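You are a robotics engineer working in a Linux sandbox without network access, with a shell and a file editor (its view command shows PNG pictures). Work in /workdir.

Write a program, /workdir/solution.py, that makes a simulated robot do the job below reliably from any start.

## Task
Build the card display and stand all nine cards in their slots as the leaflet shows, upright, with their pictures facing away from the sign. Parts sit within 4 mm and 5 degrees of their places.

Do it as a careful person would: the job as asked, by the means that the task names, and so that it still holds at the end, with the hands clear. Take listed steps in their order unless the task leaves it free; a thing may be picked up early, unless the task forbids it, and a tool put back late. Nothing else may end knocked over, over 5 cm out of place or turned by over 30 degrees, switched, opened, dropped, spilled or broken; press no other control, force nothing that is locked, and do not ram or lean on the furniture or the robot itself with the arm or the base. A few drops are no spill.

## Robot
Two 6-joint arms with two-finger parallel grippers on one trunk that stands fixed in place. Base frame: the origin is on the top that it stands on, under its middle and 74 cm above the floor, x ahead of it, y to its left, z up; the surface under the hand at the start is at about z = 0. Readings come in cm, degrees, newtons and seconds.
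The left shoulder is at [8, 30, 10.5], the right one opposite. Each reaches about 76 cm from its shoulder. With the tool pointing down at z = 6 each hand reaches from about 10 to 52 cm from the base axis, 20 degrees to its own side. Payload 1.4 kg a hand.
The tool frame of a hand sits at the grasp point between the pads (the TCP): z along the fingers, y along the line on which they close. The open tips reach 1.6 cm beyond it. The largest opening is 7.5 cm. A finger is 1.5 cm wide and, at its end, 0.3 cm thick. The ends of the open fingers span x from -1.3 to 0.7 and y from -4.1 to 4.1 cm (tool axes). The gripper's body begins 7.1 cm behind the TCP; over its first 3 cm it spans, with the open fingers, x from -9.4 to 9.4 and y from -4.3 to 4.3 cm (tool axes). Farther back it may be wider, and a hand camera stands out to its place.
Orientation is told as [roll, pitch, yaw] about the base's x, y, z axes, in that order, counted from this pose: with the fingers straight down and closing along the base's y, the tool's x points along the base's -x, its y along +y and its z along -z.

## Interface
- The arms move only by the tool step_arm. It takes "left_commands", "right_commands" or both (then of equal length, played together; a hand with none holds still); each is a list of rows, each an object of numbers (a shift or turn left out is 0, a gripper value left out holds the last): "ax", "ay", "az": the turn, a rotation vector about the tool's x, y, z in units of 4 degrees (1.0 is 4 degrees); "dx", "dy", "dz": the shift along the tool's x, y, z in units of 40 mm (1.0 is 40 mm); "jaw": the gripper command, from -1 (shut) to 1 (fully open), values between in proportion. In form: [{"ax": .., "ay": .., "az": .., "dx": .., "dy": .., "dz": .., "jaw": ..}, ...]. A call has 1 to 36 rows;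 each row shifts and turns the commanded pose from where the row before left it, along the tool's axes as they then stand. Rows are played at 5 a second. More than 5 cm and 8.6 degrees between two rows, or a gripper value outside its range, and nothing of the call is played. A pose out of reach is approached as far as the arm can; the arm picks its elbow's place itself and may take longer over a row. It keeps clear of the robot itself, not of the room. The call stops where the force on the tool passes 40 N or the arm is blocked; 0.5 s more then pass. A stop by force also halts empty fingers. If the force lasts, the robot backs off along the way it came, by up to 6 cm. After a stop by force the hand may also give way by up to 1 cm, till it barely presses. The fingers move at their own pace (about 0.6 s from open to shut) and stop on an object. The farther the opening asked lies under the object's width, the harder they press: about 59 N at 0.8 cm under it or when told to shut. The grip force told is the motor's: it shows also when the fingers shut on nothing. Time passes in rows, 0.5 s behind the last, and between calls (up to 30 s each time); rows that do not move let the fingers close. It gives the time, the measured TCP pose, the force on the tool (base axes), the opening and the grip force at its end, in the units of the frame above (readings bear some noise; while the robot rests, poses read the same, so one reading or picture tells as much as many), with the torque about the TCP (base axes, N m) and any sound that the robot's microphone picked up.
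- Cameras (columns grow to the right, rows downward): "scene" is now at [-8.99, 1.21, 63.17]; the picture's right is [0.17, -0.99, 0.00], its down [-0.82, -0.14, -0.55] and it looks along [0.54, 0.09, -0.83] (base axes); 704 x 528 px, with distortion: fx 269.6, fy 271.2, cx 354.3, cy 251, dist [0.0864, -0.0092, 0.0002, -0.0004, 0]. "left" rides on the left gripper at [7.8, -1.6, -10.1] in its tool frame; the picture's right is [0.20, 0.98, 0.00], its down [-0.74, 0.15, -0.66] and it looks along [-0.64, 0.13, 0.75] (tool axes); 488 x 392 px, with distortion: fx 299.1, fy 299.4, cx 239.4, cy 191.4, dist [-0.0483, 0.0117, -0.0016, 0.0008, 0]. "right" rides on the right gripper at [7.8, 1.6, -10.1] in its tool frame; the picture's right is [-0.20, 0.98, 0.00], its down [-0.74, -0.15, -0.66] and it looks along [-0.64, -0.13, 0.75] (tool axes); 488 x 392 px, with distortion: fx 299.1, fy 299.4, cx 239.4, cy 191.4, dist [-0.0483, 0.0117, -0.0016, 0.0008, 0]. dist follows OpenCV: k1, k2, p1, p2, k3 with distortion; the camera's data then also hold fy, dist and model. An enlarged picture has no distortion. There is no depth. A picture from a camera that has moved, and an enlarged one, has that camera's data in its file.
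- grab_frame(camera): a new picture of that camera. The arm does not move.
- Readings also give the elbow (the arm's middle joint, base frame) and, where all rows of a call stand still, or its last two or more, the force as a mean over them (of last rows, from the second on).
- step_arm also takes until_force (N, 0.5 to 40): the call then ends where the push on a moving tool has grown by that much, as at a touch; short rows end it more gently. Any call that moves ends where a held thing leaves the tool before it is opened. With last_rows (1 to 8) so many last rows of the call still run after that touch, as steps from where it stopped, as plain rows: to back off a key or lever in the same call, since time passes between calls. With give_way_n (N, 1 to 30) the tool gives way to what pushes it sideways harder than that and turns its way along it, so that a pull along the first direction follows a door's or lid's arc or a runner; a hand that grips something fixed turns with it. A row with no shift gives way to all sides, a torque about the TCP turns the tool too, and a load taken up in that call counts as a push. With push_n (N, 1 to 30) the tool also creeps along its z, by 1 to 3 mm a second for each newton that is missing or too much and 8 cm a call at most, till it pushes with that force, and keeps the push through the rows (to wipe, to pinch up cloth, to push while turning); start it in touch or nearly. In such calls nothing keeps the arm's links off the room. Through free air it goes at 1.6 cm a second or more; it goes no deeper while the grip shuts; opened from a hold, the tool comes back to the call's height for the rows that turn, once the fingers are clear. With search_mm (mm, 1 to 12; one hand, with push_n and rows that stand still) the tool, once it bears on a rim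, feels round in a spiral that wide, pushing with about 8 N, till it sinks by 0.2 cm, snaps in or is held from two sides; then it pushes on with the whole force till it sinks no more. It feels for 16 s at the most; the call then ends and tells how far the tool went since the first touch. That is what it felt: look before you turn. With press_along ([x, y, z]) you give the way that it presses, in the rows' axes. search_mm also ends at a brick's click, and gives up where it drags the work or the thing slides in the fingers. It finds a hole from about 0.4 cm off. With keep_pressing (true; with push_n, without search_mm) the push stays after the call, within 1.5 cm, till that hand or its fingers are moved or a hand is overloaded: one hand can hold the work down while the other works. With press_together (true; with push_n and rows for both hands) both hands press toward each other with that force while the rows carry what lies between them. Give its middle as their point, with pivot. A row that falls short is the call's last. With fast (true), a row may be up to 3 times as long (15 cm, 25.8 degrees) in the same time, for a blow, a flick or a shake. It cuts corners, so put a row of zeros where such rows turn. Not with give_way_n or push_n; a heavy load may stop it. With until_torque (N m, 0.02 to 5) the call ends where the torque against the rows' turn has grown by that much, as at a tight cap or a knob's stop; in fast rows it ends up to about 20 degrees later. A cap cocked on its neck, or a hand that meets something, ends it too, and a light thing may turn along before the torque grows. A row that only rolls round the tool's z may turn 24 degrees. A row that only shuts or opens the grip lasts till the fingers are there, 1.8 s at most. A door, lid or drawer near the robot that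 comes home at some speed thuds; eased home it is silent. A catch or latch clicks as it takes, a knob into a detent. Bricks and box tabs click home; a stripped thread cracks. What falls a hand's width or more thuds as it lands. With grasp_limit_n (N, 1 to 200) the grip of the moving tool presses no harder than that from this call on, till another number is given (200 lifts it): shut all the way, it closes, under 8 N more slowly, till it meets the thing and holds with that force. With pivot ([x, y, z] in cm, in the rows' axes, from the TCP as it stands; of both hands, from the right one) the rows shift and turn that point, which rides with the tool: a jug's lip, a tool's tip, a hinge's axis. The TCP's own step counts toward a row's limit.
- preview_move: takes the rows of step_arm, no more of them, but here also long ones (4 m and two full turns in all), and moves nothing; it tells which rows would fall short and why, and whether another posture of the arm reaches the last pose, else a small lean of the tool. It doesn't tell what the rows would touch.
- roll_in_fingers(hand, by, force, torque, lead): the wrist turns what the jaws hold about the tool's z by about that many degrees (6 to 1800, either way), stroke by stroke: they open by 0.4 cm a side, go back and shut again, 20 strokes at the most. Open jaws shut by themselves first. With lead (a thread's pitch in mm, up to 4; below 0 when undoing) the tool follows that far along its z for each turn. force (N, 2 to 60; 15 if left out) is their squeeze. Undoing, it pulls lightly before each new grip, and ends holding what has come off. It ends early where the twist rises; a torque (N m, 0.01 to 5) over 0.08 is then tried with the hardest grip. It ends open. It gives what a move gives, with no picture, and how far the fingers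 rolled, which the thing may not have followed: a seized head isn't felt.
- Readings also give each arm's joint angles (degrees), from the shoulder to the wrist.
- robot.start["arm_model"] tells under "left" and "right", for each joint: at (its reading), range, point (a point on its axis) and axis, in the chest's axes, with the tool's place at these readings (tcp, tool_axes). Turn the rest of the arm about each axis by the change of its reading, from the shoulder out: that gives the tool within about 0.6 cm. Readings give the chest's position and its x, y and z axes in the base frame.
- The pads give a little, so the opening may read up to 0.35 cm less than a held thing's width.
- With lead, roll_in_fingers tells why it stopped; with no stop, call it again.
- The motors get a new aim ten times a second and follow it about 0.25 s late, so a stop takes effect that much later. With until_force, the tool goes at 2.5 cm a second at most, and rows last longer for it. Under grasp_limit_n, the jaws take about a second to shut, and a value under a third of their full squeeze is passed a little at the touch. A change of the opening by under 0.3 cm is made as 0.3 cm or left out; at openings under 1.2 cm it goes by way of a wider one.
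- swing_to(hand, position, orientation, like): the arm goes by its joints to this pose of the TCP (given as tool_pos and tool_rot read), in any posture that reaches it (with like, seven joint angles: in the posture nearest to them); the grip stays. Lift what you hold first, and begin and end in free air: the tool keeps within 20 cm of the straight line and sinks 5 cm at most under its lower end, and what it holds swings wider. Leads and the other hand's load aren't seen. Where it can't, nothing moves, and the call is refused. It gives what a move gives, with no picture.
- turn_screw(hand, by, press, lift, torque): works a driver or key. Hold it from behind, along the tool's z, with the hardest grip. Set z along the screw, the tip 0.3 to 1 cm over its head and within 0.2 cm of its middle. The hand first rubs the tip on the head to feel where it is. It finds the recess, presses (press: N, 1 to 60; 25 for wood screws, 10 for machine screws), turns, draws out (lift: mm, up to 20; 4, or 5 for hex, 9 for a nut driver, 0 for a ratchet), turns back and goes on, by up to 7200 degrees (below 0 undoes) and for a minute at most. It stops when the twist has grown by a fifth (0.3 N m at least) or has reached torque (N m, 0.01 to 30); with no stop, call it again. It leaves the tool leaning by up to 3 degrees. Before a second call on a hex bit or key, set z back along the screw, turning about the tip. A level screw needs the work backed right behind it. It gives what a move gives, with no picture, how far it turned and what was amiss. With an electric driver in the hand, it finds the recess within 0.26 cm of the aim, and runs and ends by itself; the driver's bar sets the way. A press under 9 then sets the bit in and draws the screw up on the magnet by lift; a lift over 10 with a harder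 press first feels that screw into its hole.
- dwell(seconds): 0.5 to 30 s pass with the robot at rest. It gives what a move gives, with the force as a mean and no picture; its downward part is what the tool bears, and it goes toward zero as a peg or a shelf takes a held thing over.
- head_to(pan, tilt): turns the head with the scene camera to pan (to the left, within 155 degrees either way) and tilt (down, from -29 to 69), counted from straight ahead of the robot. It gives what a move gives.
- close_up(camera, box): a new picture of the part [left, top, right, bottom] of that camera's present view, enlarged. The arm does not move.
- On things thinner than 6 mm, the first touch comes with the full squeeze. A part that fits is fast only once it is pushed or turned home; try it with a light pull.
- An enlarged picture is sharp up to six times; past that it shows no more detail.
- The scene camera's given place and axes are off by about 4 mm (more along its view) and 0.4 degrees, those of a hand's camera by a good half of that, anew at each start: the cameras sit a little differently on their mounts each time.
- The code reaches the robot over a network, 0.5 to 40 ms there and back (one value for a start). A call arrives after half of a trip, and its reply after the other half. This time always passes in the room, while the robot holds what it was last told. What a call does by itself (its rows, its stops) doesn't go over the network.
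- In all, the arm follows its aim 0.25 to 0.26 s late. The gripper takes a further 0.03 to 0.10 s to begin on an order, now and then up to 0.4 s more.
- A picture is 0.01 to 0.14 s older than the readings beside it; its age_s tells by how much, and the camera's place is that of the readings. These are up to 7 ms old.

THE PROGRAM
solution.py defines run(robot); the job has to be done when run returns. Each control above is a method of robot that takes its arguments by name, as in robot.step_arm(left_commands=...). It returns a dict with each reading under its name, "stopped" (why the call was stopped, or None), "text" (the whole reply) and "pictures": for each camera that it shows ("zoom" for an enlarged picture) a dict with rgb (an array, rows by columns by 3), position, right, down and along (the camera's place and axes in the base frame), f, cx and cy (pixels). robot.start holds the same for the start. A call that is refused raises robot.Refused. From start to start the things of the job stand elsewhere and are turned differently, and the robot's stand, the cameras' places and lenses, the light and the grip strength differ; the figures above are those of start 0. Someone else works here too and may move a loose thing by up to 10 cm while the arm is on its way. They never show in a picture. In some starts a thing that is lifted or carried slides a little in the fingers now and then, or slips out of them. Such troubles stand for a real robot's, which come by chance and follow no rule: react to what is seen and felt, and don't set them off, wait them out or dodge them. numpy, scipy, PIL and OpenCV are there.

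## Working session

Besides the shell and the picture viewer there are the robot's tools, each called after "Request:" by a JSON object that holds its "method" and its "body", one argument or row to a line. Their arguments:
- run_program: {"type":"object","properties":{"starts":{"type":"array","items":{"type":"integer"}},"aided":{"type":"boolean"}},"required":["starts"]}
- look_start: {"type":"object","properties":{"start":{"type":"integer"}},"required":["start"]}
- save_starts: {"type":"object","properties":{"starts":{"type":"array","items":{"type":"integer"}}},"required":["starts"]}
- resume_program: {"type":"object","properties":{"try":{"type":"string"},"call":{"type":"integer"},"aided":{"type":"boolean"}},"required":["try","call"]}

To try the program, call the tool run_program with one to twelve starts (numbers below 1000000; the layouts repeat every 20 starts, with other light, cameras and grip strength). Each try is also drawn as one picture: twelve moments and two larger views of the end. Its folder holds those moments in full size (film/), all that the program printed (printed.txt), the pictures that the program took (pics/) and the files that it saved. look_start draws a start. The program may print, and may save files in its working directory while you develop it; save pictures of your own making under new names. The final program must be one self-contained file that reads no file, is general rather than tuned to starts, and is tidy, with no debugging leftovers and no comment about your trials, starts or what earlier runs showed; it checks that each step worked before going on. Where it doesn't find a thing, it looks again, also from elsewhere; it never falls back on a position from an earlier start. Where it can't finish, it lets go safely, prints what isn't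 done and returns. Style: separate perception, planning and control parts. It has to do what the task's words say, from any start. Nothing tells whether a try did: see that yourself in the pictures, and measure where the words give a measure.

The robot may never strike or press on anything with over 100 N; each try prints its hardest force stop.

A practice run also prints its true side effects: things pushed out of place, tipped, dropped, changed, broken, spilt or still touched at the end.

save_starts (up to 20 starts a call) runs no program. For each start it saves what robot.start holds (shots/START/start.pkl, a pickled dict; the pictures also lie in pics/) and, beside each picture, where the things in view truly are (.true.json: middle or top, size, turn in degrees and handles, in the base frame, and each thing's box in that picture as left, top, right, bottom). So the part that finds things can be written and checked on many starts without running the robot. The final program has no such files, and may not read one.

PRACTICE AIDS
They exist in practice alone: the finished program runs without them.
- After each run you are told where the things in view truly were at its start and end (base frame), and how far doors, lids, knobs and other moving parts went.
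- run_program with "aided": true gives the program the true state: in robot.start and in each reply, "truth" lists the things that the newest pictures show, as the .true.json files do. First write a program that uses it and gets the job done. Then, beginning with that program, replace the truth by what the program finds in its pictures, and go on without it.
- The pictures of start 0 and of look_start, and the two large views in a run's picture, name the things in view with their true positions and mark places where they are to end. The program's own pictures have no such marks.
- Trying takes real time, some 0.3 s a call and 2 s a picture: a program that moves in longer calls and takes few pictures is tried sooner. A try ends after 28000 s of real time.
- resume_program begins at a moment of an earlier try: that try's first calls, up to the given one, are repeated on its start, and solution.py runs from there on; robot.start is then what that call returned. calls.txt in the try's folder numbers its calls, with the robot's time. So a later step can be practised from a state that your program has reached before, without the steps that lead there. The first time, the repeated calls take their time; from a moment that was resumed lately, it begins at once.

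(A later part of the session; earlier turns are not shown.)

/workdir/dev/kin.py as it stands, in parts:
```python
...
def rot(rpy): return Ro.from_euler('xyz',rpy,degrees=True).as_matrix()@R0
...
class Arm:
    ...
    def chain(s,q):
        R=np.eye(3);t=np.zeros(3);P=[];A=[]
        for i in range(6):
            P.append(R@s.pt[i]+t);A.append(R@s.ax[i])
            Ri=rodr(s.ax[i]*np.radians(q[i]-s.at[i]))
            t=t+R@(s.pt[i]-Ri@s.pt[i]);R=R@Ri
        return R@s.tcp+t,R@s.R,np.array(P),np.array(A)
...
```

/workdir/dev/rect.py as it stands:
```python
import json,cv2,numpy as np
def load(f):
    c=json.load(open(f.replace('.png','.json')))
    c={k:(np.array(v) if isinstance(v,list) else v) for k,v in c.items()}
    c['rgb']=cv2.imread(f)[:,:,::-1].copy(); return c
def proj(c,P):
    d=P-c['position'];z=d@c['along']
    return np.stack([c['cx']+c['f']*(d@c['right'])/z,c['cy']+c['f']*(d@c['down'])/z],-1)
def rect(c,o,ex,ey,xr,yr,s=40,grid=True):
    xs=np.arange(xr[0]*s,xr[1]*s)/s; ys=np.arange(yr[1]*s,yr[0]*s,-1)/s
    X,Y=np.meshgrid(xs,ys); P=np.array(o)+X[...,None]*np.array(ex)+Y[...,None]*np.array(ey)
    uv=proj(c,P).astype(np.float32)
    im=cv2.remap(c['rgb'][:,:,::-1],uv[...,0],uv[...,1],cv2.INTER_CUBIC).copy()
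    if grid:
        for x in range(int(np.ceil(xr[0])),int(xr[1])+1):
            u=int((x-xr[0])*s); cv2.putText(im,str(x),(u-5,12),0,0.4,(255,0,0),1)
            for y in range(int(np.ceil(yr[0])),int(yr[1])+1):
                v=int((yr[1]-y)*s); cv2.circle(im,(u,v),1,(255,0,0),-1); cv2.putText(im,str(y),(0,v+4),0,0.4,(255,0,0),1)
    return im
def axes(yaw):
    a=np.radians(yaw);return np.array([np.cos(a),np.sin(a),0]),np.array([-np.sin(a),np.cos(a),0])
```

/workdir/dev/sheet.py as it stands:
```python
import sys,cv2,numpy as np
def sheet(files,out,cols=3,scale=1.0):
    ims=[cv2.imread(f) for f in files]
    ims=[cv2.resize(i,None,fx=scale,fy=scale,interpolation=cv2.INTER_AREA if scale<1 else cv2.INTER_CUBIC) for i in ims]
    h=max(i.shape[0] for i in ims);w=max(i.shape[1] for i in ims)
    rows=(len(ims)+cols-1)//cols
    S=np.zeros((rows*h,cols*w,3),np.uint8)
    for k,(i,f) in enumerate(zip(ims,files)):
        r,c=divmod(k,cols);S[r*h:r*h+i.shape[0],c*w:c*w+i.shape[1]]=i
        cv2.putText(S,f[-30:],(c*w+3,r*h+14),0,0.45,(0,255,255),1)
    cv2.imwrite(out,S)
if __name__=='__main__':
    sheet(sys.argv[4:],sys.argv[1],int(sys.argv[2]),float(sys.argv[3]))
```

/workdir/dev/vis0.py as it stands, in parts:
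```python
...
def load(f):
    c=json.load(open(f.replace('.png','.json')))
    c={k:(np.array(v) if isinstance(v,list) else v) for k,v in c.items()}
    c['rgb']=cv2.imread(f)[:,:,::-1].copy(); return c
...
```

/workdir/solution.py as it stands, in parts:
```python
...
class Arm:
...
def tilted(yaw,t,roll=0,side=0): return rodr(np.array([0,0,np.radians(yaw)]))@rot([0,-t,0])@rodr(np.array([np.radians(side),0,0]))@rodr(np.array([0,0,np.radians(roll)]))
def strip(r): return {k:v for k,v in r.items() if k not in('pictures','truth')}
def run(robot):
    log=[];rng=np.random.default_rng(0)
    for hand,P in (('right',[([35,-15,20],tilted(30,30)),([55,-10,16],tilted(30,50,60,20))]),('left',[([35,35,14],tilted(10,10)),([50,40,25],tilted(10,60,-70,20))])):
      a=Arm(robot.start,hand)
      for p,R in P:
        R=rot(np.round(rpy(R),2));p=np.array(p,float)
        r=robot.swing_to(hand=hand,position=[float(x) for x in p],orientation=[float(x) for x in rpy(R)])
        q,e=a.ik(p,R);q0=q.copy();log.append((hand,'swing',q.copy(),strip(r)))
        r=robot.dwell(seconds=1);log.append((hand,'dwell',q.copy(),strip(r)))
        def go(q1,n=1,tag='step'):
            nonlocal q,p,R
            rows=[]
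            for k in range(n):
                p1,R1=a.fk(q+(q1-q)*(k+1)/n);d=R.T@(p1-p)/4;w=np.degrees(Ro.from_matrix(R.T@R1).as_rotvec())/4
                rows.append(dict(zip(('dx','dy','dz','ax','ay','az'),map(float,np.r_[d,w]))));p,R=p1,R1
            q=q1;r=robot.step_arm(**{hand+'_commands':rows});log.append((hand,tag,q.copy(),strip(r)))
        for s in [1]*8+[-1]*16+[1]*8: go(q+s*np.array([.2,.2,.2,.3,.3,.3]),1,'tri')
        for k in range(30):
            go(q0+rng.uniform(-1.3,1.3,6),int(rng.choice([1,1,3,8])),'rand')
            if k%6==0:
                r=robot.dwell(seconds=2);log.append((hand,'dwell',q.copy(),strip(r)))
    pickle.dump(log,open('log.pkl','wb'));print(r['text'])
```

```bash
cd /workdir; python3 -c "import matplotlib; print(matplotlib.__version__)"; cat > dev/fr.py <<'E'
import sys,glob,pickle;sys.path.insert(0,'dev')
from kin import *
import cv2
np.set_printoptions(precision=2,suppress=True,linewidth=200)
def joints(a,r,hand):
    q=np.array(r[hand+'_joint angles'])[a.idx];q0=q.copy()
    p,R,P,A=a.chain(q)
    J=np.vstack([np.cross(A,p-P).T*np.pi/180/.005,A.T/.04,np.eye(6)/.03])
    e=np.r_[(r[hand+'_tool_pos']-p)/.005,np.degrees(Ro.from_matrix(rot(r[hand+'_tool_rot'])@R.T).as_rotvec())/.04,np.zeros(6)]
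    return q+np.linalg.lstsq(J,e,rcond=None)[0]
def plot(series,W=900,H=150):
    im=np.full((H,W,3),255,np.uint8);lo=min(s.min() for s in series)-.1;hi=max(s.max() for s in series)+.1
    for y in np.arange(np.ceil(lo*2)/2,hi,.5):
        v=int(H-(y-lo)/(hi-lo)*H);cv2.line(im,(0,v),(W,v),(220,220,220));cv2.putText(im,'%.1f'%y,(0,v),0,.3,(0,0,0))
    for s,c in zip(series,[(255,0,0),(0,0,255),(0,150,0)]):
        pts=np.c_[np.linspace(25,W-5,len(s)),H-(s-lo)/(hi-lo)*H].astype(np.int32);cv2.polylines(im,[pts],False,c,1,cv2.LINE_AA)
        for p in pts:cv2.circle(im,tuple(map(int,p)),2,c,-1)
    return im
if __name__=='__main__':
    log=pickle.load(open(sys.argv[1],'rb'));d=pickle.load(open('shots/9/start.pkl','rb'))
    segs=[]
    for hand,tag,q,r in log:
        a=Arm(d,hand)
        if tag=='swing':segs.append([])
        segs[-1].append((q,joints(a,r,hand),r['clock']))
    cols=[]
    for s in (segs[0],segs[3]):
        C=np.array([x[0] for x in s]);Q=np.array([x[1] for x in s]);print(C[0],np.diff([x[2] for x in s]))
        cols.append(np.vstack([plot([C[:,j]-C[0,j],Q[:,j]-C[0,j]],H=200) for j in range(6)]))
    cv2.imwrite('view/a.png',np.hstack(cols))
E
python3 dev/fr.py runs/009_start9/log.pkl
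```

```text
[26.96 -4.29 93.83 60.49 88.48 -2.64] [1.5 0.7 0.7 0.8 0.7 0.7 0.7 0.8 0.8 0.7 0.7 0.8 0.7 0.7 0.7 0.7 0.8 0.7 0.7 0.7 0.7 0.8 0.7 0.7 0.8 0.8 0.7 0.7 0.7 0.7 0.8 0.7 0.9 1.1 2.5 1.2 0.7 0.7 2.1 0.7 0.8 2.5 2.1 1.3 0.7 2.2 2.1 0.7 2.5
 0.8 1.1 2.1 0.7 1.1 0.8 2.5 1.1 0.7 2.1 2.2 2.1 0.7 2.5 0.7 0.8 2.1 1.1 1.1]
[-29.39   5.05  96.56  24.08  53.65  58.1 ] [1.5 0.7 0.7 0.8 0.7 0.7 0.7 0.9 0.7 0.7 0.7 0.8 0.7 0.7 0.7 0.7 0.8 0.8 0.7 0.7 0.8 0.7 0.7 0.7 0.8 0.8 0.7 0.7 0.7 0.8 0.7 0.7 0.8 2.2 2.6 0.7 1.1 1.1 1.1 0.8 0.7 2.5 0.8 2.1 0.8 2.1 0.7 2.1 2.5
 0.8 0.7 1.1 0.7 0.7 2.2 2.5 1.1 2.1 1.2 0.8 2.1 0.7 2.5 0.7 2.2 0.7 1.1 1.1]Traceback (most recent call last):
  File "<string>", line 1, in <module>
    import matplotlib; print(matplotlib.__version__)
    ^^^^^^^^^^^^^^^^^
ModuleNotFoundError: No module named 'matplotlib'
```

View /workdir/view/a.png

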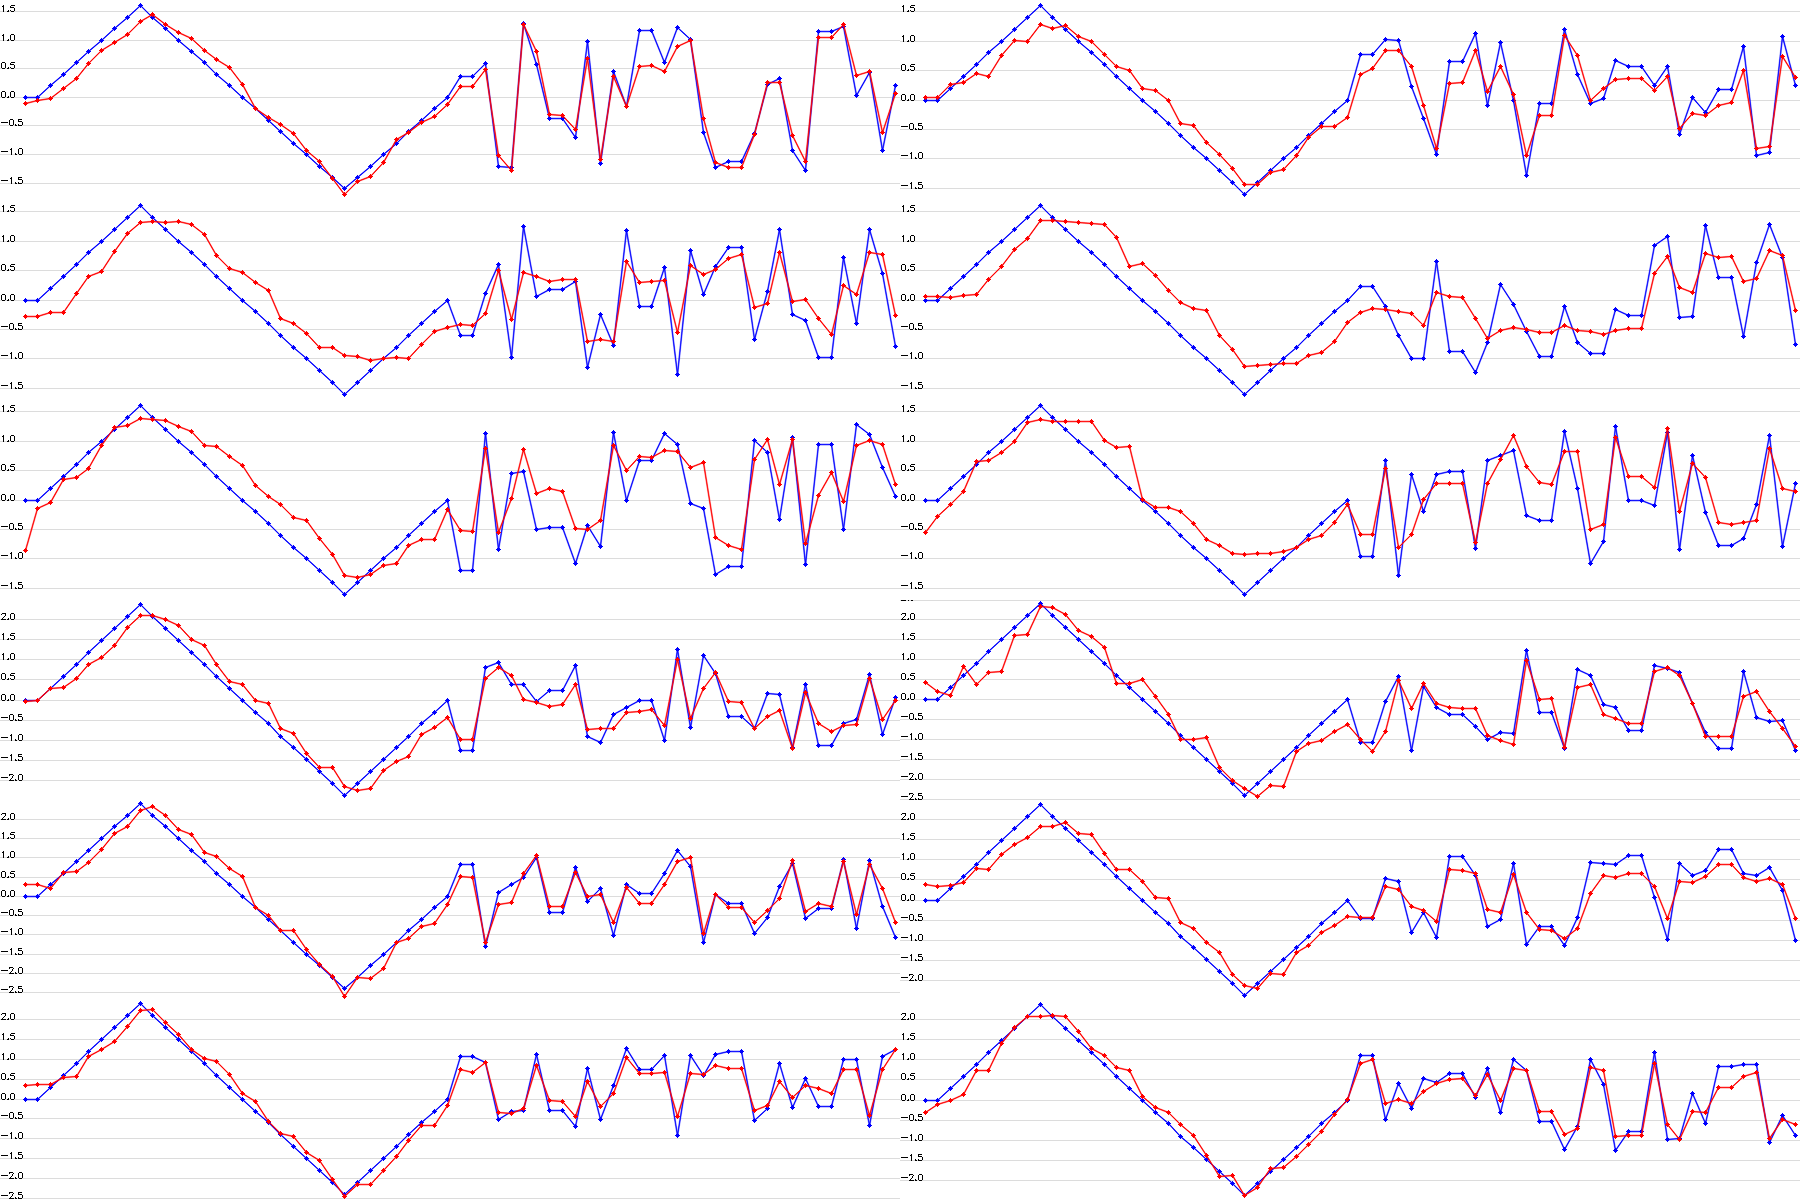

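```bash
cd /workdir; python3 - <<'E'
import sys,glob,pickle;sys.path.insert(0,'dev')
from fr import *
log=pickle.load(open('runs/009_start9/log.pkl','rb'));d=pickle.load(open('shots/9/start.pkl','rb'))
E=[];Tq=[];Dq=[];prev=None
for hand,tag,q,r in log:
    a=Arm(d,hand);qm=joints(a,r,hand);p,R,P,A=a.chain(qm)
    tau=(np.cross(A,(p-P)/100)@np.array(r[hand+'_contact_force'])+A@np.array(r[hand+'_torque']))
    E.append(np.radians(q-qm));Tq.append(tau);Dq.append(qm-prev if tag!='swing' else qm*0);prev=qm
E=np.array(E);Tq=np.array(Tq);Dq=np.array(Dq)
for j in range(6):
    k=np.polyfit(E[:,j],Tq[:,j],1);e=np.degrees(E[:,j])
    print(j,k,np.corrcoef(E[:,j],Tq[:,j])[0,1],'up %.2f+-%.2f down %.2f+-%.2f'%(e[Dq[:,j]>.15].mean(),e[Dq[:,j]>.15].std(),e[Dq[:,j]<-.15].mean(),e[Dq[:,j]<-.15].std()))
from rect import *
ims=[]
for s in (3,14,15,16):
    c=load(f'shots/{s}/pics/000_scene.png');im=rect(c,[0,0,0],[0,-1,0],[1,0,0],(-50,90),(-40,110),5,False)
    for x in range(-40,111,10):
        for y in range(-90,51,10):
            u,v=int((-y+50)*5),int((110-x)*5);cv2.circle(im,(u,v),1,(255,0,0),-1)
            if y==50:cv2.putText(im,str(x),(0,v),0,.4,(0,255,255))
            if x==110:cv2.putText(im,str(y),(u-8,10),0,.4,(0,255,255))
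    ims.append(im)
cv2.imwrite('view/a.png',np.vstack([np.hstack(ims[:2]),np.hstack(ims[2:])]))
E
```

```text
0 [-18.89  -0.01] -0.2672144398971098 up 0.15+-0.14 down -0.16+-0.12
1 [-15.71   0.02] -0.3996153078563563 up 0.44+-0.16 down -0.57+-0.25
2 [-47.35  -0.07] -0.47973155629447567 up 0.15+-0.25 down -0.41+-0.20
3 [-8.81  0.01] -0.12662623164028083 up 0.27+-0.21 down -0.16+-0.26
4 [-0.75  0.01] -0.03594607526115851 up 0.23+-0.18 down -0.24+-0.20
5 [-4.6 -0. ] -0.3322325896601294 up 0.19+-0.14 down -0.23+-0.15
```

View /workdir/view/a.png

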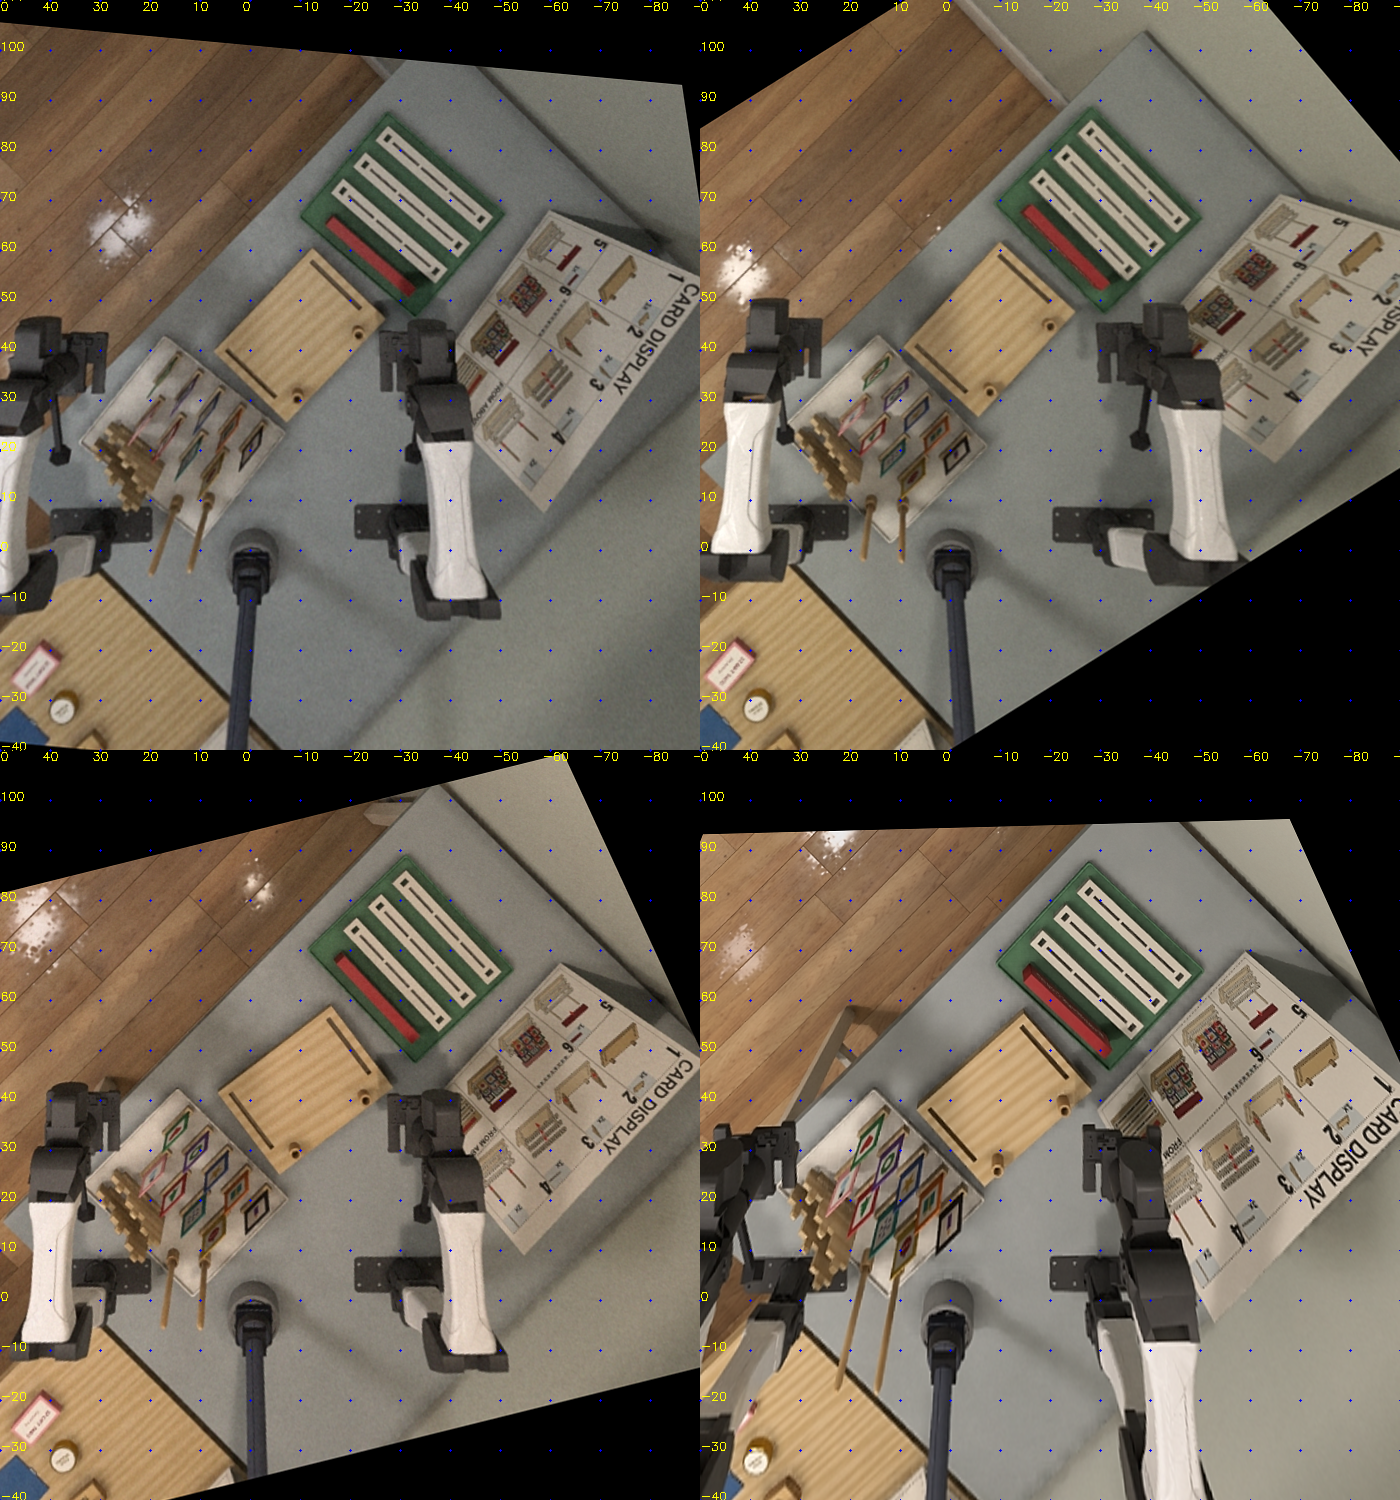

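```bash
cd /workdir; python3 - <<'E'
s=open('solution.py').read()
i=s.index("        for s in [1]*8");j=s.index("    pickle.dump")
s=s[:i]+'''        def dw(t):
            r=robot.dwell(seconds=t);log.append((hand,'dwell',q.copy(),strip(r)))
        for k in range(6):dw(.5)
        for k in range(6):go(q,1)
        for k in range(2):
          for s in [1]*16+[-1]*16: go(q+s*np.array([.06,0,0,0,0,0]),1,'tri')
        for k in range(2):
          for s in [1]*16+[-1]*16: go(q+s*np.array([0,0,.1,0,0,0]),1,'tri')
        for k in range(3):
            go(q0+rng.uniform(-3,3,6),3,'rand')
            for k in range(4):dw(.5)
'''+s[j:]
s=s.replace(",([55,-10,16],tilted(30,50,60,20))","").replace("([35,35,14],tilted(10,10)),","")
open('solution.py','w').write(s)
E
sed -i 's/for s in (segs\[0\],segs\[3\])/for s in (segs[0],segs[-1])/; s/;print(C\[0\].*$//' dev/fr.py
```

```text
(no output)
```

Request:
{"method": "run_program", "body": {
  "starts": [23]
}}

```text
start 23: the program ran to its end; ended at 242 s after 314 calls; force stops 0; side effects: none; picture: runs/010_start23/film.png
truly, at the start (base frame, cm): display base middle [43.7, -9.5, 2.5], turned 136.0 degrees; stepped side middle [22.2, 22.7, 6.2], turned 141.0 degrees; sign post middle [11.3, 8.7, 10.5], turned 141.0 degrees; stepped side middle [19.1, 25.3, 6.2], turned 141.0 degrees; sign post middle [10.9, 14.9, 10.5], turned 141.0 degrees; display sign middle [59.2, -23.2, 2.8], turned -131.0 degrees; card shelf middle [73.7, -35.9, 1.3], turned -131.0 degrees; red tree card middle [25.1, 15.9, 5.0], turned 141.0 degrees; blue star card middle [30.2, 8.2, 5.0], turned 141.0 degrees; yellow bauble card middle [18.3, 7.5, 5.0], turned 141.0 degrees; card shelf middle [68.7, -31.6, 1.3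], turned -131.0 degrees; green heart card middle [37.1, 16.6, 5.0], turned 141.0 degrees; pink snowman card middle [28.5, 20.1, 5.0], turned 141.0 degrees; purple wreath card middle [33.7, 12.4, 5.0], turned 141.0 degrees; card shelf middle [63.7, -27.2, 1.3], turned -131.0 degrees; orange gift card middle [26.8, 4.0, 5.0], turned 141.0 degrees
truly, at the end (base frame, cm): display base middle [43.7, -9.5, 2.5], turned 136.0 degrees; stepped side middle [22.2, 22.7, 6.2], turned 141.0 degrees; sign post middle [11.3, 8.7, 10.5], turned 141.0 degrees; stepped side middle [19.1, 25.3, 6.2], turned 141.0 degrees; sign post middle [10.9, 14.9, 10.5], turned 141.0 degrees; display sign middle [59.2, -23.2, 2.8], turned -131.0 degrees; card shelf middle [73.7, -35.9, 1.3], turned -131.0 degrees; red tree card middle [25.1, 15.9, 5.0], turned 141.0 degrees; blue star card middle [30.2, 8.2, 5.0], turned 141.0 degrees; yellow bauble card middle [18.3, 7.5, 5.0], turned 141.0 degrees; card shelf middle [68.7, -31.6, 1.3], turned -131.0 degrees; green heart card middle [37.1, 16.6, 5.0], turned 141.0 degrees; pink snowman card middle [28.5, 20.1, 5.0], turned 141.0 degrees; purple wreath card middle [33.7, 12.4, 5.0], turned 141.0 degrees; card shelf middle [63.7, -27.2, 1.3], turned -131.0 degrees; orange gift card middle [26.8, 4.0, 5.0], turned 141.0 degrees
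clock: 123.2
left_tool_pos: [50.16, 40.24, 24.94]
left_tool_rot: [-61.5, -8.3, 73.2]
left_contact_force: [1.6, 1.1, 0.6]
left_mean force: [1.2, 0.99, 0.47]
left_torque: [0.04, -0.04, 0.02]
left_width: 7.49
left_grasp_force: 0.0
left_joint angles: [-29.4, 5.4, 0.0, 96.1, 24.1, 54.2, 57.8]
left_elbow: [9.89, 32.2, 36.79]
right_tool_pos: [34.79, -14.56, 20.95]
right_tool_rot: [-2.1, -32.9, 32.1]
right_contact_force: [1.6, -0.1, 1.5]
right_mean force: [1.32, 0.12, 0.86]
right_torque: [0.01, 0.01, 0.03]
right_width: 7.49
right_grasp_force: 0.0
right_joint angles: [28.7, -6.6, 0.0, 94.8, 58.9, 90.2, -2.9]
right_elbow: [5.08, -30.51, 36.69]
chest position: [-0.0, 0.03, 10.51]
chest axes: [[1.0, 0.0, 0.0], [0.0, 1.0, 0.0], [0.0, 0.0, 1.0]]
```

```bash
cd /workdir; python3 dev/fr.py runs/010_start23/log.pkl
```

```text
(no output)
```

View /workdir/view/a.png

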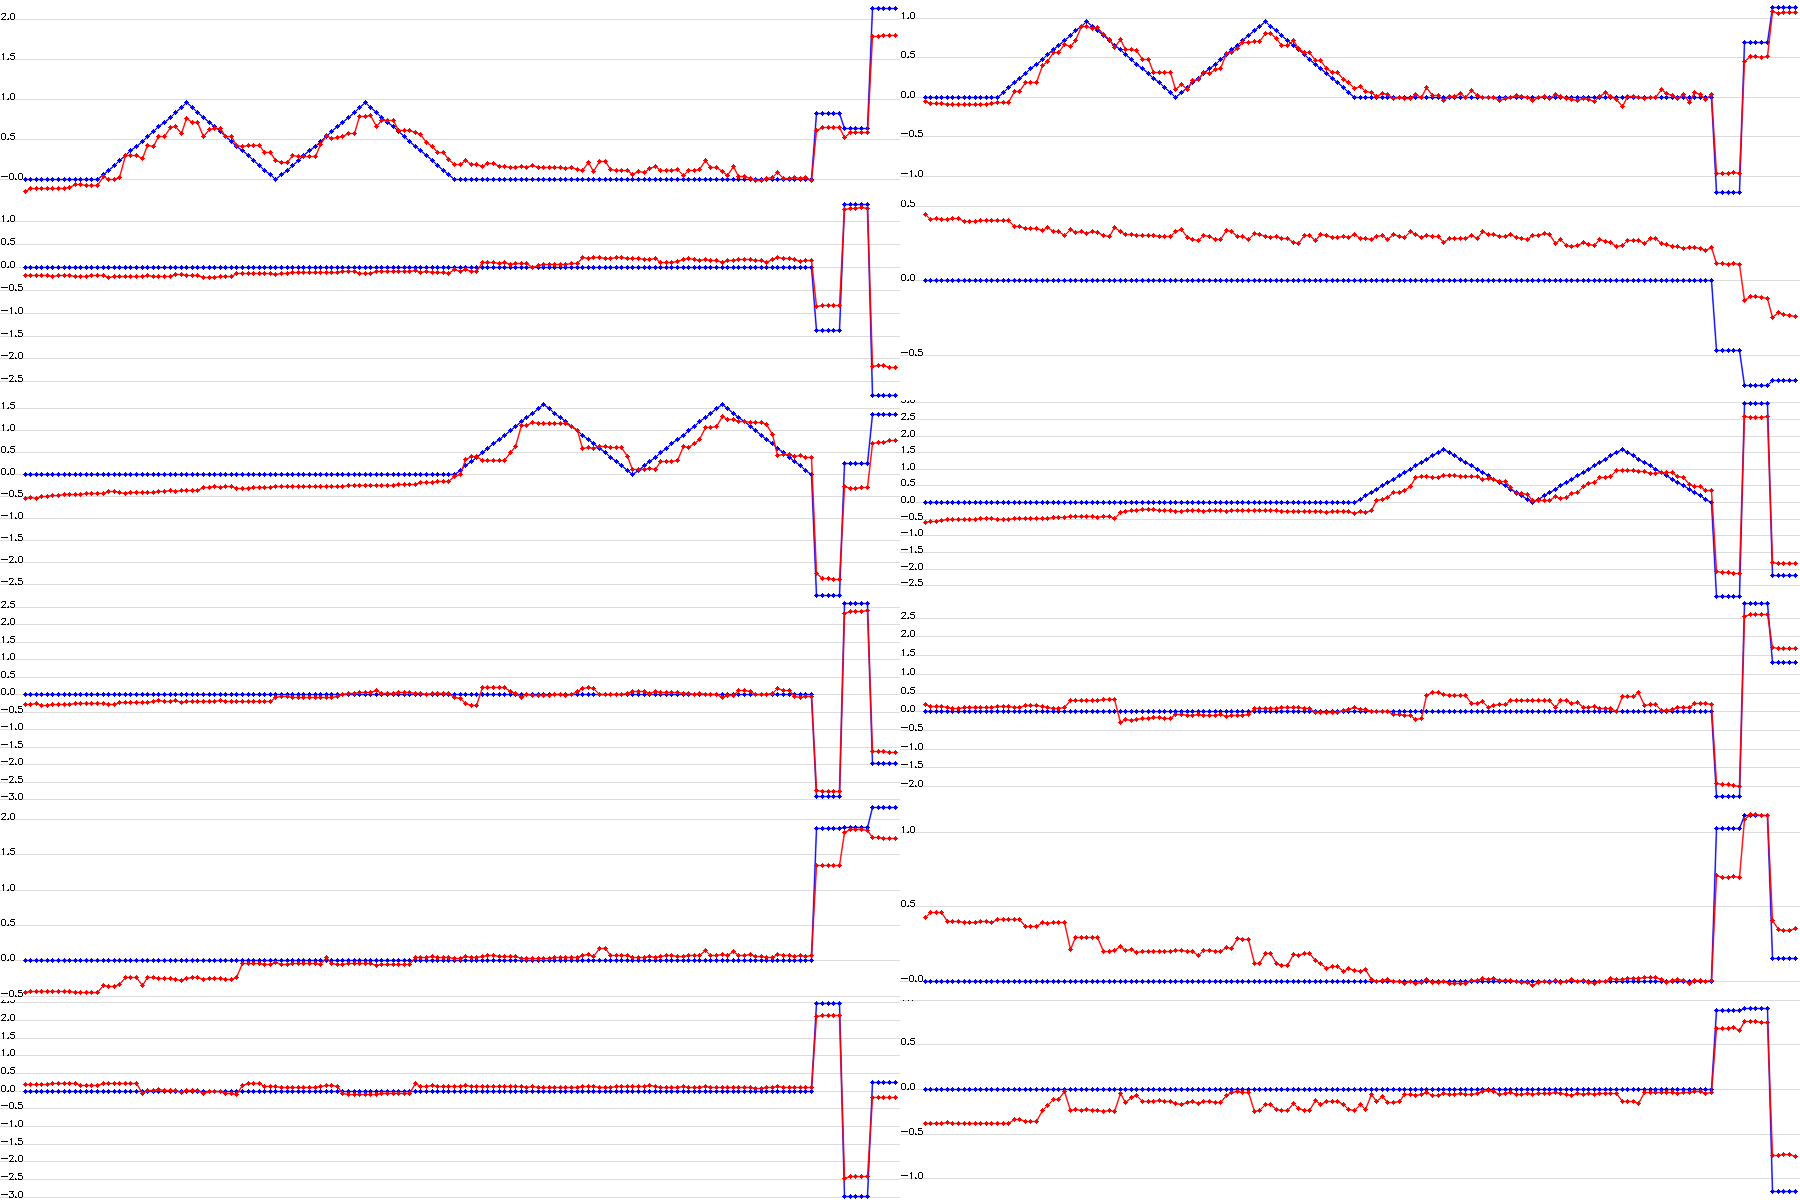

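```bash
cd /workdir; mkdir -p src
cat > src/00_head.py <<'E'
"""Build the card display and stand the nine cards in it.

The program has these parts, in this order:
  geometry    rigid motions
  kit         the shapes of the parts, and the leaflet's plan
  kinematics  the arms and the room that they take
  perception  a filter that fits the shapes to the edges in the hand cameras' pictures,
              and so learns both where the parts are and how the arms' readings err
  planning    grasps, viewpoints and paths that keep clear of everything
  control     joint moves that make up for the joints' friction
  task        the steps of the leaflet, each checked before the next

Lengths are in cm. Joint angles are in degrees, other angles in radians.
"""
import itertools

import cv2
import numpy as np
from scipy import ndimage
from scipy.spatial import ConvexHull
from scipy.spatial.transform import Rotation

E
cat > src/10_geometry.py <<'E'

# ======================================================================================
# Geometry
# ======================================================================================

DEG = np.pi / 180
X, Y, Z = np.eye(3)


def unit(v):
    return v / np.maximum(np.linalg.norm(v, axis=-1, keepdims=True), 1e-12)


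def pose(position=(0, 0, 0), turn=(0, 0, 0)):
    """The 4x4 pose with this position and rotation vector; either may be a stack."""
    position, turn = np.broadcast_arrays(np.asarray(position, float), np.asarray(turn, float))
    result = np.zeros(position.shape[:-1] + (4, 4))
    rotations = Rotation.from_rotvec(turn.reshape(-1, 3).copy()).as_matrix()
    result[..., :3, :3] = rotations.reshape(turn.shape + (3,))
    result[..., :3, 3] = position
    result[..., 3, 3] = 1
    return result


def from_axes(x, y, z, position):
    columns = np.stack(np.broadcast_arrays(x, y, z, position), -1)
    result = np.zeros(columns.shape[:-2] + (4, 4))
    result[..., :3, :] = columns
    result[..., 3, 3] = 1
    return result


def inverse(p):
    return np.linalg.inv(p)


def transform(p, points):
    """Points (n, 3) moved by a pose or by each of a stack of poses."""
    return points @ np.swapaxes(p[..., :3, :3], -1, -2) + p[..., None, :3, 3]


def turn_of(p):
    return Rotation.from_matrix(p[..., :3, :3]).as_rotvec()


def yaw_of(p):
    return np.arctan2(p[1, 0], p[0, 0])


def shifted(p, shift):
    """The pose moved along the world's axes."""
    return pose(shift) @ p


def adjoint(p):
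    """Takes a twist (turn, shift) from the frame of p to the frame that p is given in."""
    result = np.zeros((6, 6))
    result[:3, :3] = result[3:, 3:] = p[:3, :3]
    result[3:, :3] = np.cross(p[:3, 3], p[:3, :3].T).T
    return result


def line(a, b, count):
    return np.linspace(np.asarray(a, float), np.asarray(b, float), count)

E
cat > src/30_kinematics.py <<'E'

# ======================================================================================
# Kinematics
# ======================================================================================

TOOL_DOWN = np.diag([-1.0, 1.0, -1.0])
MOVING_JOINTS = [0, 1, 3, 4, 5, 6]
SQUARE = np.array([0.0, 0.0, 90.0, 0.0, 90.0, 0.0])   # upper arm upright, tool level
ELBOW_BACK = -32.0                                    # the elbow stays about over its mount
OPEN = 7.5


def read_pose(position, angles):
    result = pose(position)
    result[:3, :3] = Rotation.from_euler("xyz", angles, degrees=True).as_matrix() @ TOOL_DOWN
    return result


def pose_angles(p):
    return Rotation.from_matrix(p[:3, :3] @ TOOL_DOWN).as_euler("xyz", degrees=True)


class Chain:
    """An arm as its motors see it. All methods take stacks."""

    def __init__(self, start, hand):
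        model, chest = start["arm_model"][hand], np.array(start["chest position"])
        at = np.array(model["at"])[MOVING_JOINTS]
        self.low, self.high = np.array(model["range"])[MOVING_JOINTS].T
        self.low[1] = ELBOW_BACK
        moved, points, axes = np.eye(4), [], []
        for point, axis, change in zip(np.array(model["point"])[MOVING_JOINTS] + chest,
                                       unit(np.array(model["axis"])[MOVING_JOINTS]), SQUARE - at):
            points.append(transform(moved, point[None])[0])
            axes.append(moved[:3, :3] @ axis)
            moved = moved @ pose(point) @ pose(turn=axis * change * DEG) @ pose(-point)
        tcp = transform(moved, (model["tcp"] + chest)[None])[0]
        wrist = np.array([points[4][0], points[4][1], points[5][2]])
        self.signs = np.sign([axes[0][2], axes[1][1], axes[2][1], axes[3][1], axes[4][2], axes[5][0]])
        self.foot = np.array([points[0][0], points[0][1], points[1][2]])
        self.shoulder = points[1][0] - points[0][0]
        self.upper_arm = points[2][2] - points[1][2]
        ahead, _, up = points[3] - points[2]
        self.forearm, self.forearm_rise = np.hypot(ahead, up), np.arctan2(up, ahead)
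        self.wrist_link = wrist[0] - points[3][0]
        self.tool_ahead, self.tool_below = tcp[0] - wrist[0], wrist[2] - tcp[2]

    def links(self, joints):
        """Frames of the shoulder, elbow, wrist and tool, and the joints' points and axes."""
        a = np.moveaxis((np.asarray(joints, float) - SQUARE) * self.signs * DEG, -1, 0)[..., None]
        out, side = np.cos(a[0]) * X + np.sin(a[0]) * Y, np.cos(a[0]) * Y - np.sin(a[0]) * X
        pitches = np.cumsum(a[1:4], 0)
        ahead, up = np.cos(pitches) * out - np.sin(pitches) * Z, np.sin(pitches) * out + np.cos(pitches) * Z
        shoulder = self.foot + self.shoulder * out
        elbow = shoulder + self.upper_arm * up[0]
        pitch = elbow + self.forearm * (np.cos(self.forearm_rise) * ahead[1] + np.sin(self.forearm_rise) * up[1])
        wrist = pitch + self.wrist_link * ahead[2]
        z = np.cos(a[4]) * ahead[2] + np.sin(a[4]) * side
        x = -np.cos(a[5]) * up[2] - np.sin(a[5]) * np.cross(z, up[2])
        frames = [from_axes(ahead[k], side, up[k], origin) for k, origin in enumerate((shoulder, elbow, pitch))]
        frames.append(from_axes(x, np.cross(z, x), z, wrist + self.tool_ahead * z + self.tool_below * x))
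        points = np.stack(np.broadcast_arrays(self.foot, shoulder, elbow, pitch, wrist, wrist), -2)
        axes = np.stack(np.broadcast_arrays(Z, side, side, side, up[2], z), -2) * self.signs[:, None]
        return frames, points, axes

    def tool(self, joints):
        return self.links(joints)[0][-1]

    def solve(self, tool):
        """Joint angles for a tool pose, elbow up; NaN where it is out of reach."""
        x, z = tool[..., :3, 0], tool[..., :3, 2]
        wrist = tool[..., :3, 3] - self.tool_ahead * z - self.tool_below * x - self.foot
        out = unit(wrist * [1, 1, 0])
        side = np.cross(Z, out)
        sideways = np.sum(z * side, -1)
        ahead = unit(z - sideways[..., None] * side)
        up = np.cross(ahead, side)
        pitch = np.arctan2(-ahead[..., 2], np.sum(ahead * out, -1))
        roll = np.arctan2(-np.sum(x * np.cross(z, up), -1), -np.sum(x * up, -1))
        reach = wrist - self.wrist_link * ahead
        r, h = np.sum(reach * out, -1) - self.shoulder, reach[..., 2]
        cosine = (r * r + h * h - self.upper_arm ** 2 - self.forearm ** 2) / (2 * self.upper_arm * self.forearm)
        bend = np.arccos(np.where(np.abs(cosine) < 1, cosine, np.nan))
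        lean = np.arctan2(r, h) - np.arctan2(self.forearm * np.sin(bend), self.upper_arm + self.forearm * cosine)
        elbow = bend + self.forearm_rise - np.pi / 2
        angles = [np.arctan2(out[..., 1], out[..., 0]), lean, elbow, pitch - lean - elbow,
                  np.arcsin(np.clip(sideways, -1, 1)), roll]
        return np.stack(angles, -1) / DEG * self.signs + SQUARE

    def slack(self, joints):
        """Degrees left to the nearest joint limit, or to a stretched elbow."""
        stretched = SQUARE[2] - 90 + self.forearm_rise / DEG + 10
        room = np.minimum(joints - self.low, self.high - joints).min(-1)
        return np.nan_to_num(np.minimum(room, joints[..., 2] - stretched), nan=-90)

    def rates(self, joints):
        """The tool's (turn, shift) in the world for one degree of each joint."""
        frames, points, axes = self.links(joints)
        return np.vstack([axes.T, np.cross(axes, frames[-1][:3, 3] - points).T]) * DEG


def balls(a, b, count, radius):
    return np.c_[line(a, b, count), np.full(count, radius)]


FINGER_TIP, FINGER_ROOT = 1.6, -6.6
FINGER_OUTLINE = [(FINGER_TIP, 0.7, -0.7), (0.0, 0.8, -1.8), (-2.0, 0.9, -3.5), (-4.0, 1.0, -5.6),
                  (-5.4, 1.1, -7.8), (FINGER_ROOT, 1.2, -9.4)]       # z, and x of both edges


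def finger_thickness(z):
    return np.interp(z, [FINGER_ROOT, FINGER_TIP], [2.4, 0.3])


def finger_balls(opening):
    rows = []
    heights, fronts, backs = np.array(FINGER_OUTLINE[::-1]).T
    for z in (1.4, 0.7, 0.0, -0.9, -1.9, -3.0, -4.3, -5.8):
        radius = finger_thickness(z) / 2 + 0.05
        front, back = np.interp(z, heights, fronts) - radius, np.interp(z, heights, backs) + radius
        for y in (-opening / 2 - radius, opening / 2 + radius):
            rows.append(balls((front, y, z), (back, y, z), 2 + int((front - back) / 1.9), radius))
    return np.vstack(rows)


def link_balls(camera_side):
    """Balls that cover the upper arm, the forearm, the wrist and the gripper's body."""
    camera = (8.8, 1.9 * camera_side, -11.2)
    gripper = [balls((0.2, y, -8.1), (-8.5, y, -8.1), 6, 1.2) for y in (-3.2, 0, 3.2)]
    gripper += [balls((-4.4, 0, -11.5), (-4.4, 0, -18), 3, 3.3), balls((-8.3, 0, -10.6), (-8.3, 0, -10.6), 1, 2.0),
                balls((0, 0.5 * camera_side, -12.5), camera, 5, 0.8), balls(camera, camera, 1, 1.8)]
    return [balls((0, 0, 5), (0, 0, 26.4), 6, 4.2),
            np.vstack([balls((0, 0, 0), (1, 0, 4), 2, 5.0), balls((6, 0, 6), (24.5, 0, 6), 6, 3.9)]),
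            np.vstack([balls((0, 0, 0), (2, 0, 3), 2, 4.3), balls((7, 0, 5.5), (7, 0, 7.5), 2, 4.2)]),
            np.vstack(gripper)]

E
cat > dev/build.py <<'E'
import glob,sys
files=sorted(glob.glob('/workdir/src/[0-9]*.py'))
extra=sys.argv[1:]
s=''.join(open(f).read() for f in files+extra).rstrip()+'\n'
open('/workdir/solution.py','w').write(s)
E
python3 dev/build.py; python3 - <<'E'
import sys,pickle;sys.path.insert(0,'dev')
from solution import *
np.set_printoptions(precision=3,suppress=True,linewidth=200)
d=pickle.load(open('shots/9/start.pkl','rb'));log=pickle.load(open('runs/009_start9/log.pkl','rb'))
for hand in('left','right'):
    c=Chain(d,hand);print(vars(c))
    E=[]
    for h,tag,q,r in log:
        if h==hand:
            T=read_pose(r[h+'_tool_pos'],r[h+'_tool_rot']);qq=c.solve(T);assert np.abs(c.tool(qq)-T).max()<1e-6
            E.append(qq-np.array(r[h+'_joint angles'])[MOVING_JOINTS])
    print(np.mean(E,0),np.std(E,0))
print(len(finger_balls(2)),[len(b) for b in link_balls(1)])
E
python3 - <<'E'
import json,numpy as np
np.set_printoptions(precision=2,suppress=True,linewidth=200)
A={};G=[]
for s in range(20):
    T=json.load(open(f'/workdir/shots/{s}/pics/000_scene.true.json'))['things']
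    g=lambda n:[t for t in T if t['name']==n]
    if not g('green heart card') or not g('yellow bauble card') or len(g('sign post'))<2 or len(g('stepped side'))<2: continue
    r=g('red tree card')[0];d=np.subtract(g('yellow bauble card')[0]['centre'],g('pink snowman card')[0]['centre']);a=np.arctan2(d[1],d[0])-np.pi/2
    R=np.array([[np.cos(a),np.sin(a)],[-np.sin(a),np.cos(a)]]);cnt={}
    for t in T:
        if t['name'] in('display base','card shelf','display sign'):continue
        k=cnt[t['name']]=cnt.get(t['name'],0)+1
        A.setdefault((t['name'],k),[]).append(R@np.subtract(t['centre'],r['centre'])[:2])
    sh=sorted(g('card shelf'),key=lambda t:t['centre'][0])
    if len(sh)==3:
        d=np.subtract(sh[2]['centre'],sh[0]['centre']);a=np.arctan2(d[1],d[0])-np.pi/2;R=np.array([[np.cos(a),np.sin(a)],[-np.sin(a),np.cos(a)]])
        G.append(np.r_[R@d[:2],R@np.subtract(g('display sign')[0]['centre'],sh[1]['centre'])[:2]])
for k,v in A.items():print(k,np.mean(np.unique(np.round(v,4),axis=0),0),np.std(v,0))
print(np.mean(G,0),np.std(G,0))
E
```

```text
{'low': array([-148.,  -32.,    2.,  -88.,    2., -118.]), 'high': array([173., 118., 175.,  88., 178., 118.]), 'signs': array([-1.,  1.,  1.,  1.,  1., -1.]), 'foot': array([ 5.99, 29.98, 10.49]), 'shoulder': np.float64(2.0000928720719537), 'upper_arm': np.float64(26.397943000816518), 'forearm': np.float64(25.231204419174986), 'forearm_rise': np.float64(0.24029583935361223), 'wrist_link': np.float64(7.401502604422724), 'tool_ahead': np.float64(16.630562392153408), 'tool_below': np.float64(4.399110071576615)}
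[-0.028  0.02  -0.055  0.036 -0.012 -0.022] [0.035 0.044 0.057 0.064 0.047 0.047]
{'low': array([-148.,  -32.,    2.,  -88.,    2., -118.]), 'high': array([173., 118., 175.,  88., 178., 118.]), 'signs': array([ 1.,  1.,  1.,  1., -1.,  1.]), 'foot': array([  5.99, -30.02,  10.49]), 'shoulder': np.float64(2.0000967694990477), 'upper_arm': np.float64(26.404311571930723), 'forearm': np.float64(25.22166106697156), 'forearm_rise': np.float64(0.23995926505603912), 'wrist_link': np.float64(7.400242576862141), 'tool_ahead': np.float64(16.62871854635032), 'tool_below': np.float64(4.406547655206097)}
[ 0.017  0.048 -0.094  0.044  0.01   0.014] [0.038 0.044 0.061 0.058 0.049 0.045]
50 [6, 8, 4, 28]
('stepped side', 1) [ 6.59 -3.49] [0.03 0.05]
('sign post', 1) [ 6.14 14.3 ] [0.04 0.04]
('stepped side', 2) [10.61 -3.5 ] [0.02 0.04]
('sign post', 2) [10.36  9.71] [0.03 0.02]
('red tree card', 1) [0. 0.] [0. 0.]
('blue star card', 1) [-8.83  2.67] [0.02 0.06]
('yellow bauble card', 1) [-0.02 10.81] [0.03 0.03]
('green heart card', 1) [-8.8  -8.14] [0.04 0.02]
('pink snowman card', 1) [-0.02 -5.41] [0.03 0.03]
('purple wreath card', 1) [-8.82 -2.73] [0.03 0.04]
('orange gift card', 1) [-8.84  8.08] [0.03 0.04]
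[  0.    13.21  -0.   -12.61] [0.   0.04 0.06 0.04]
```

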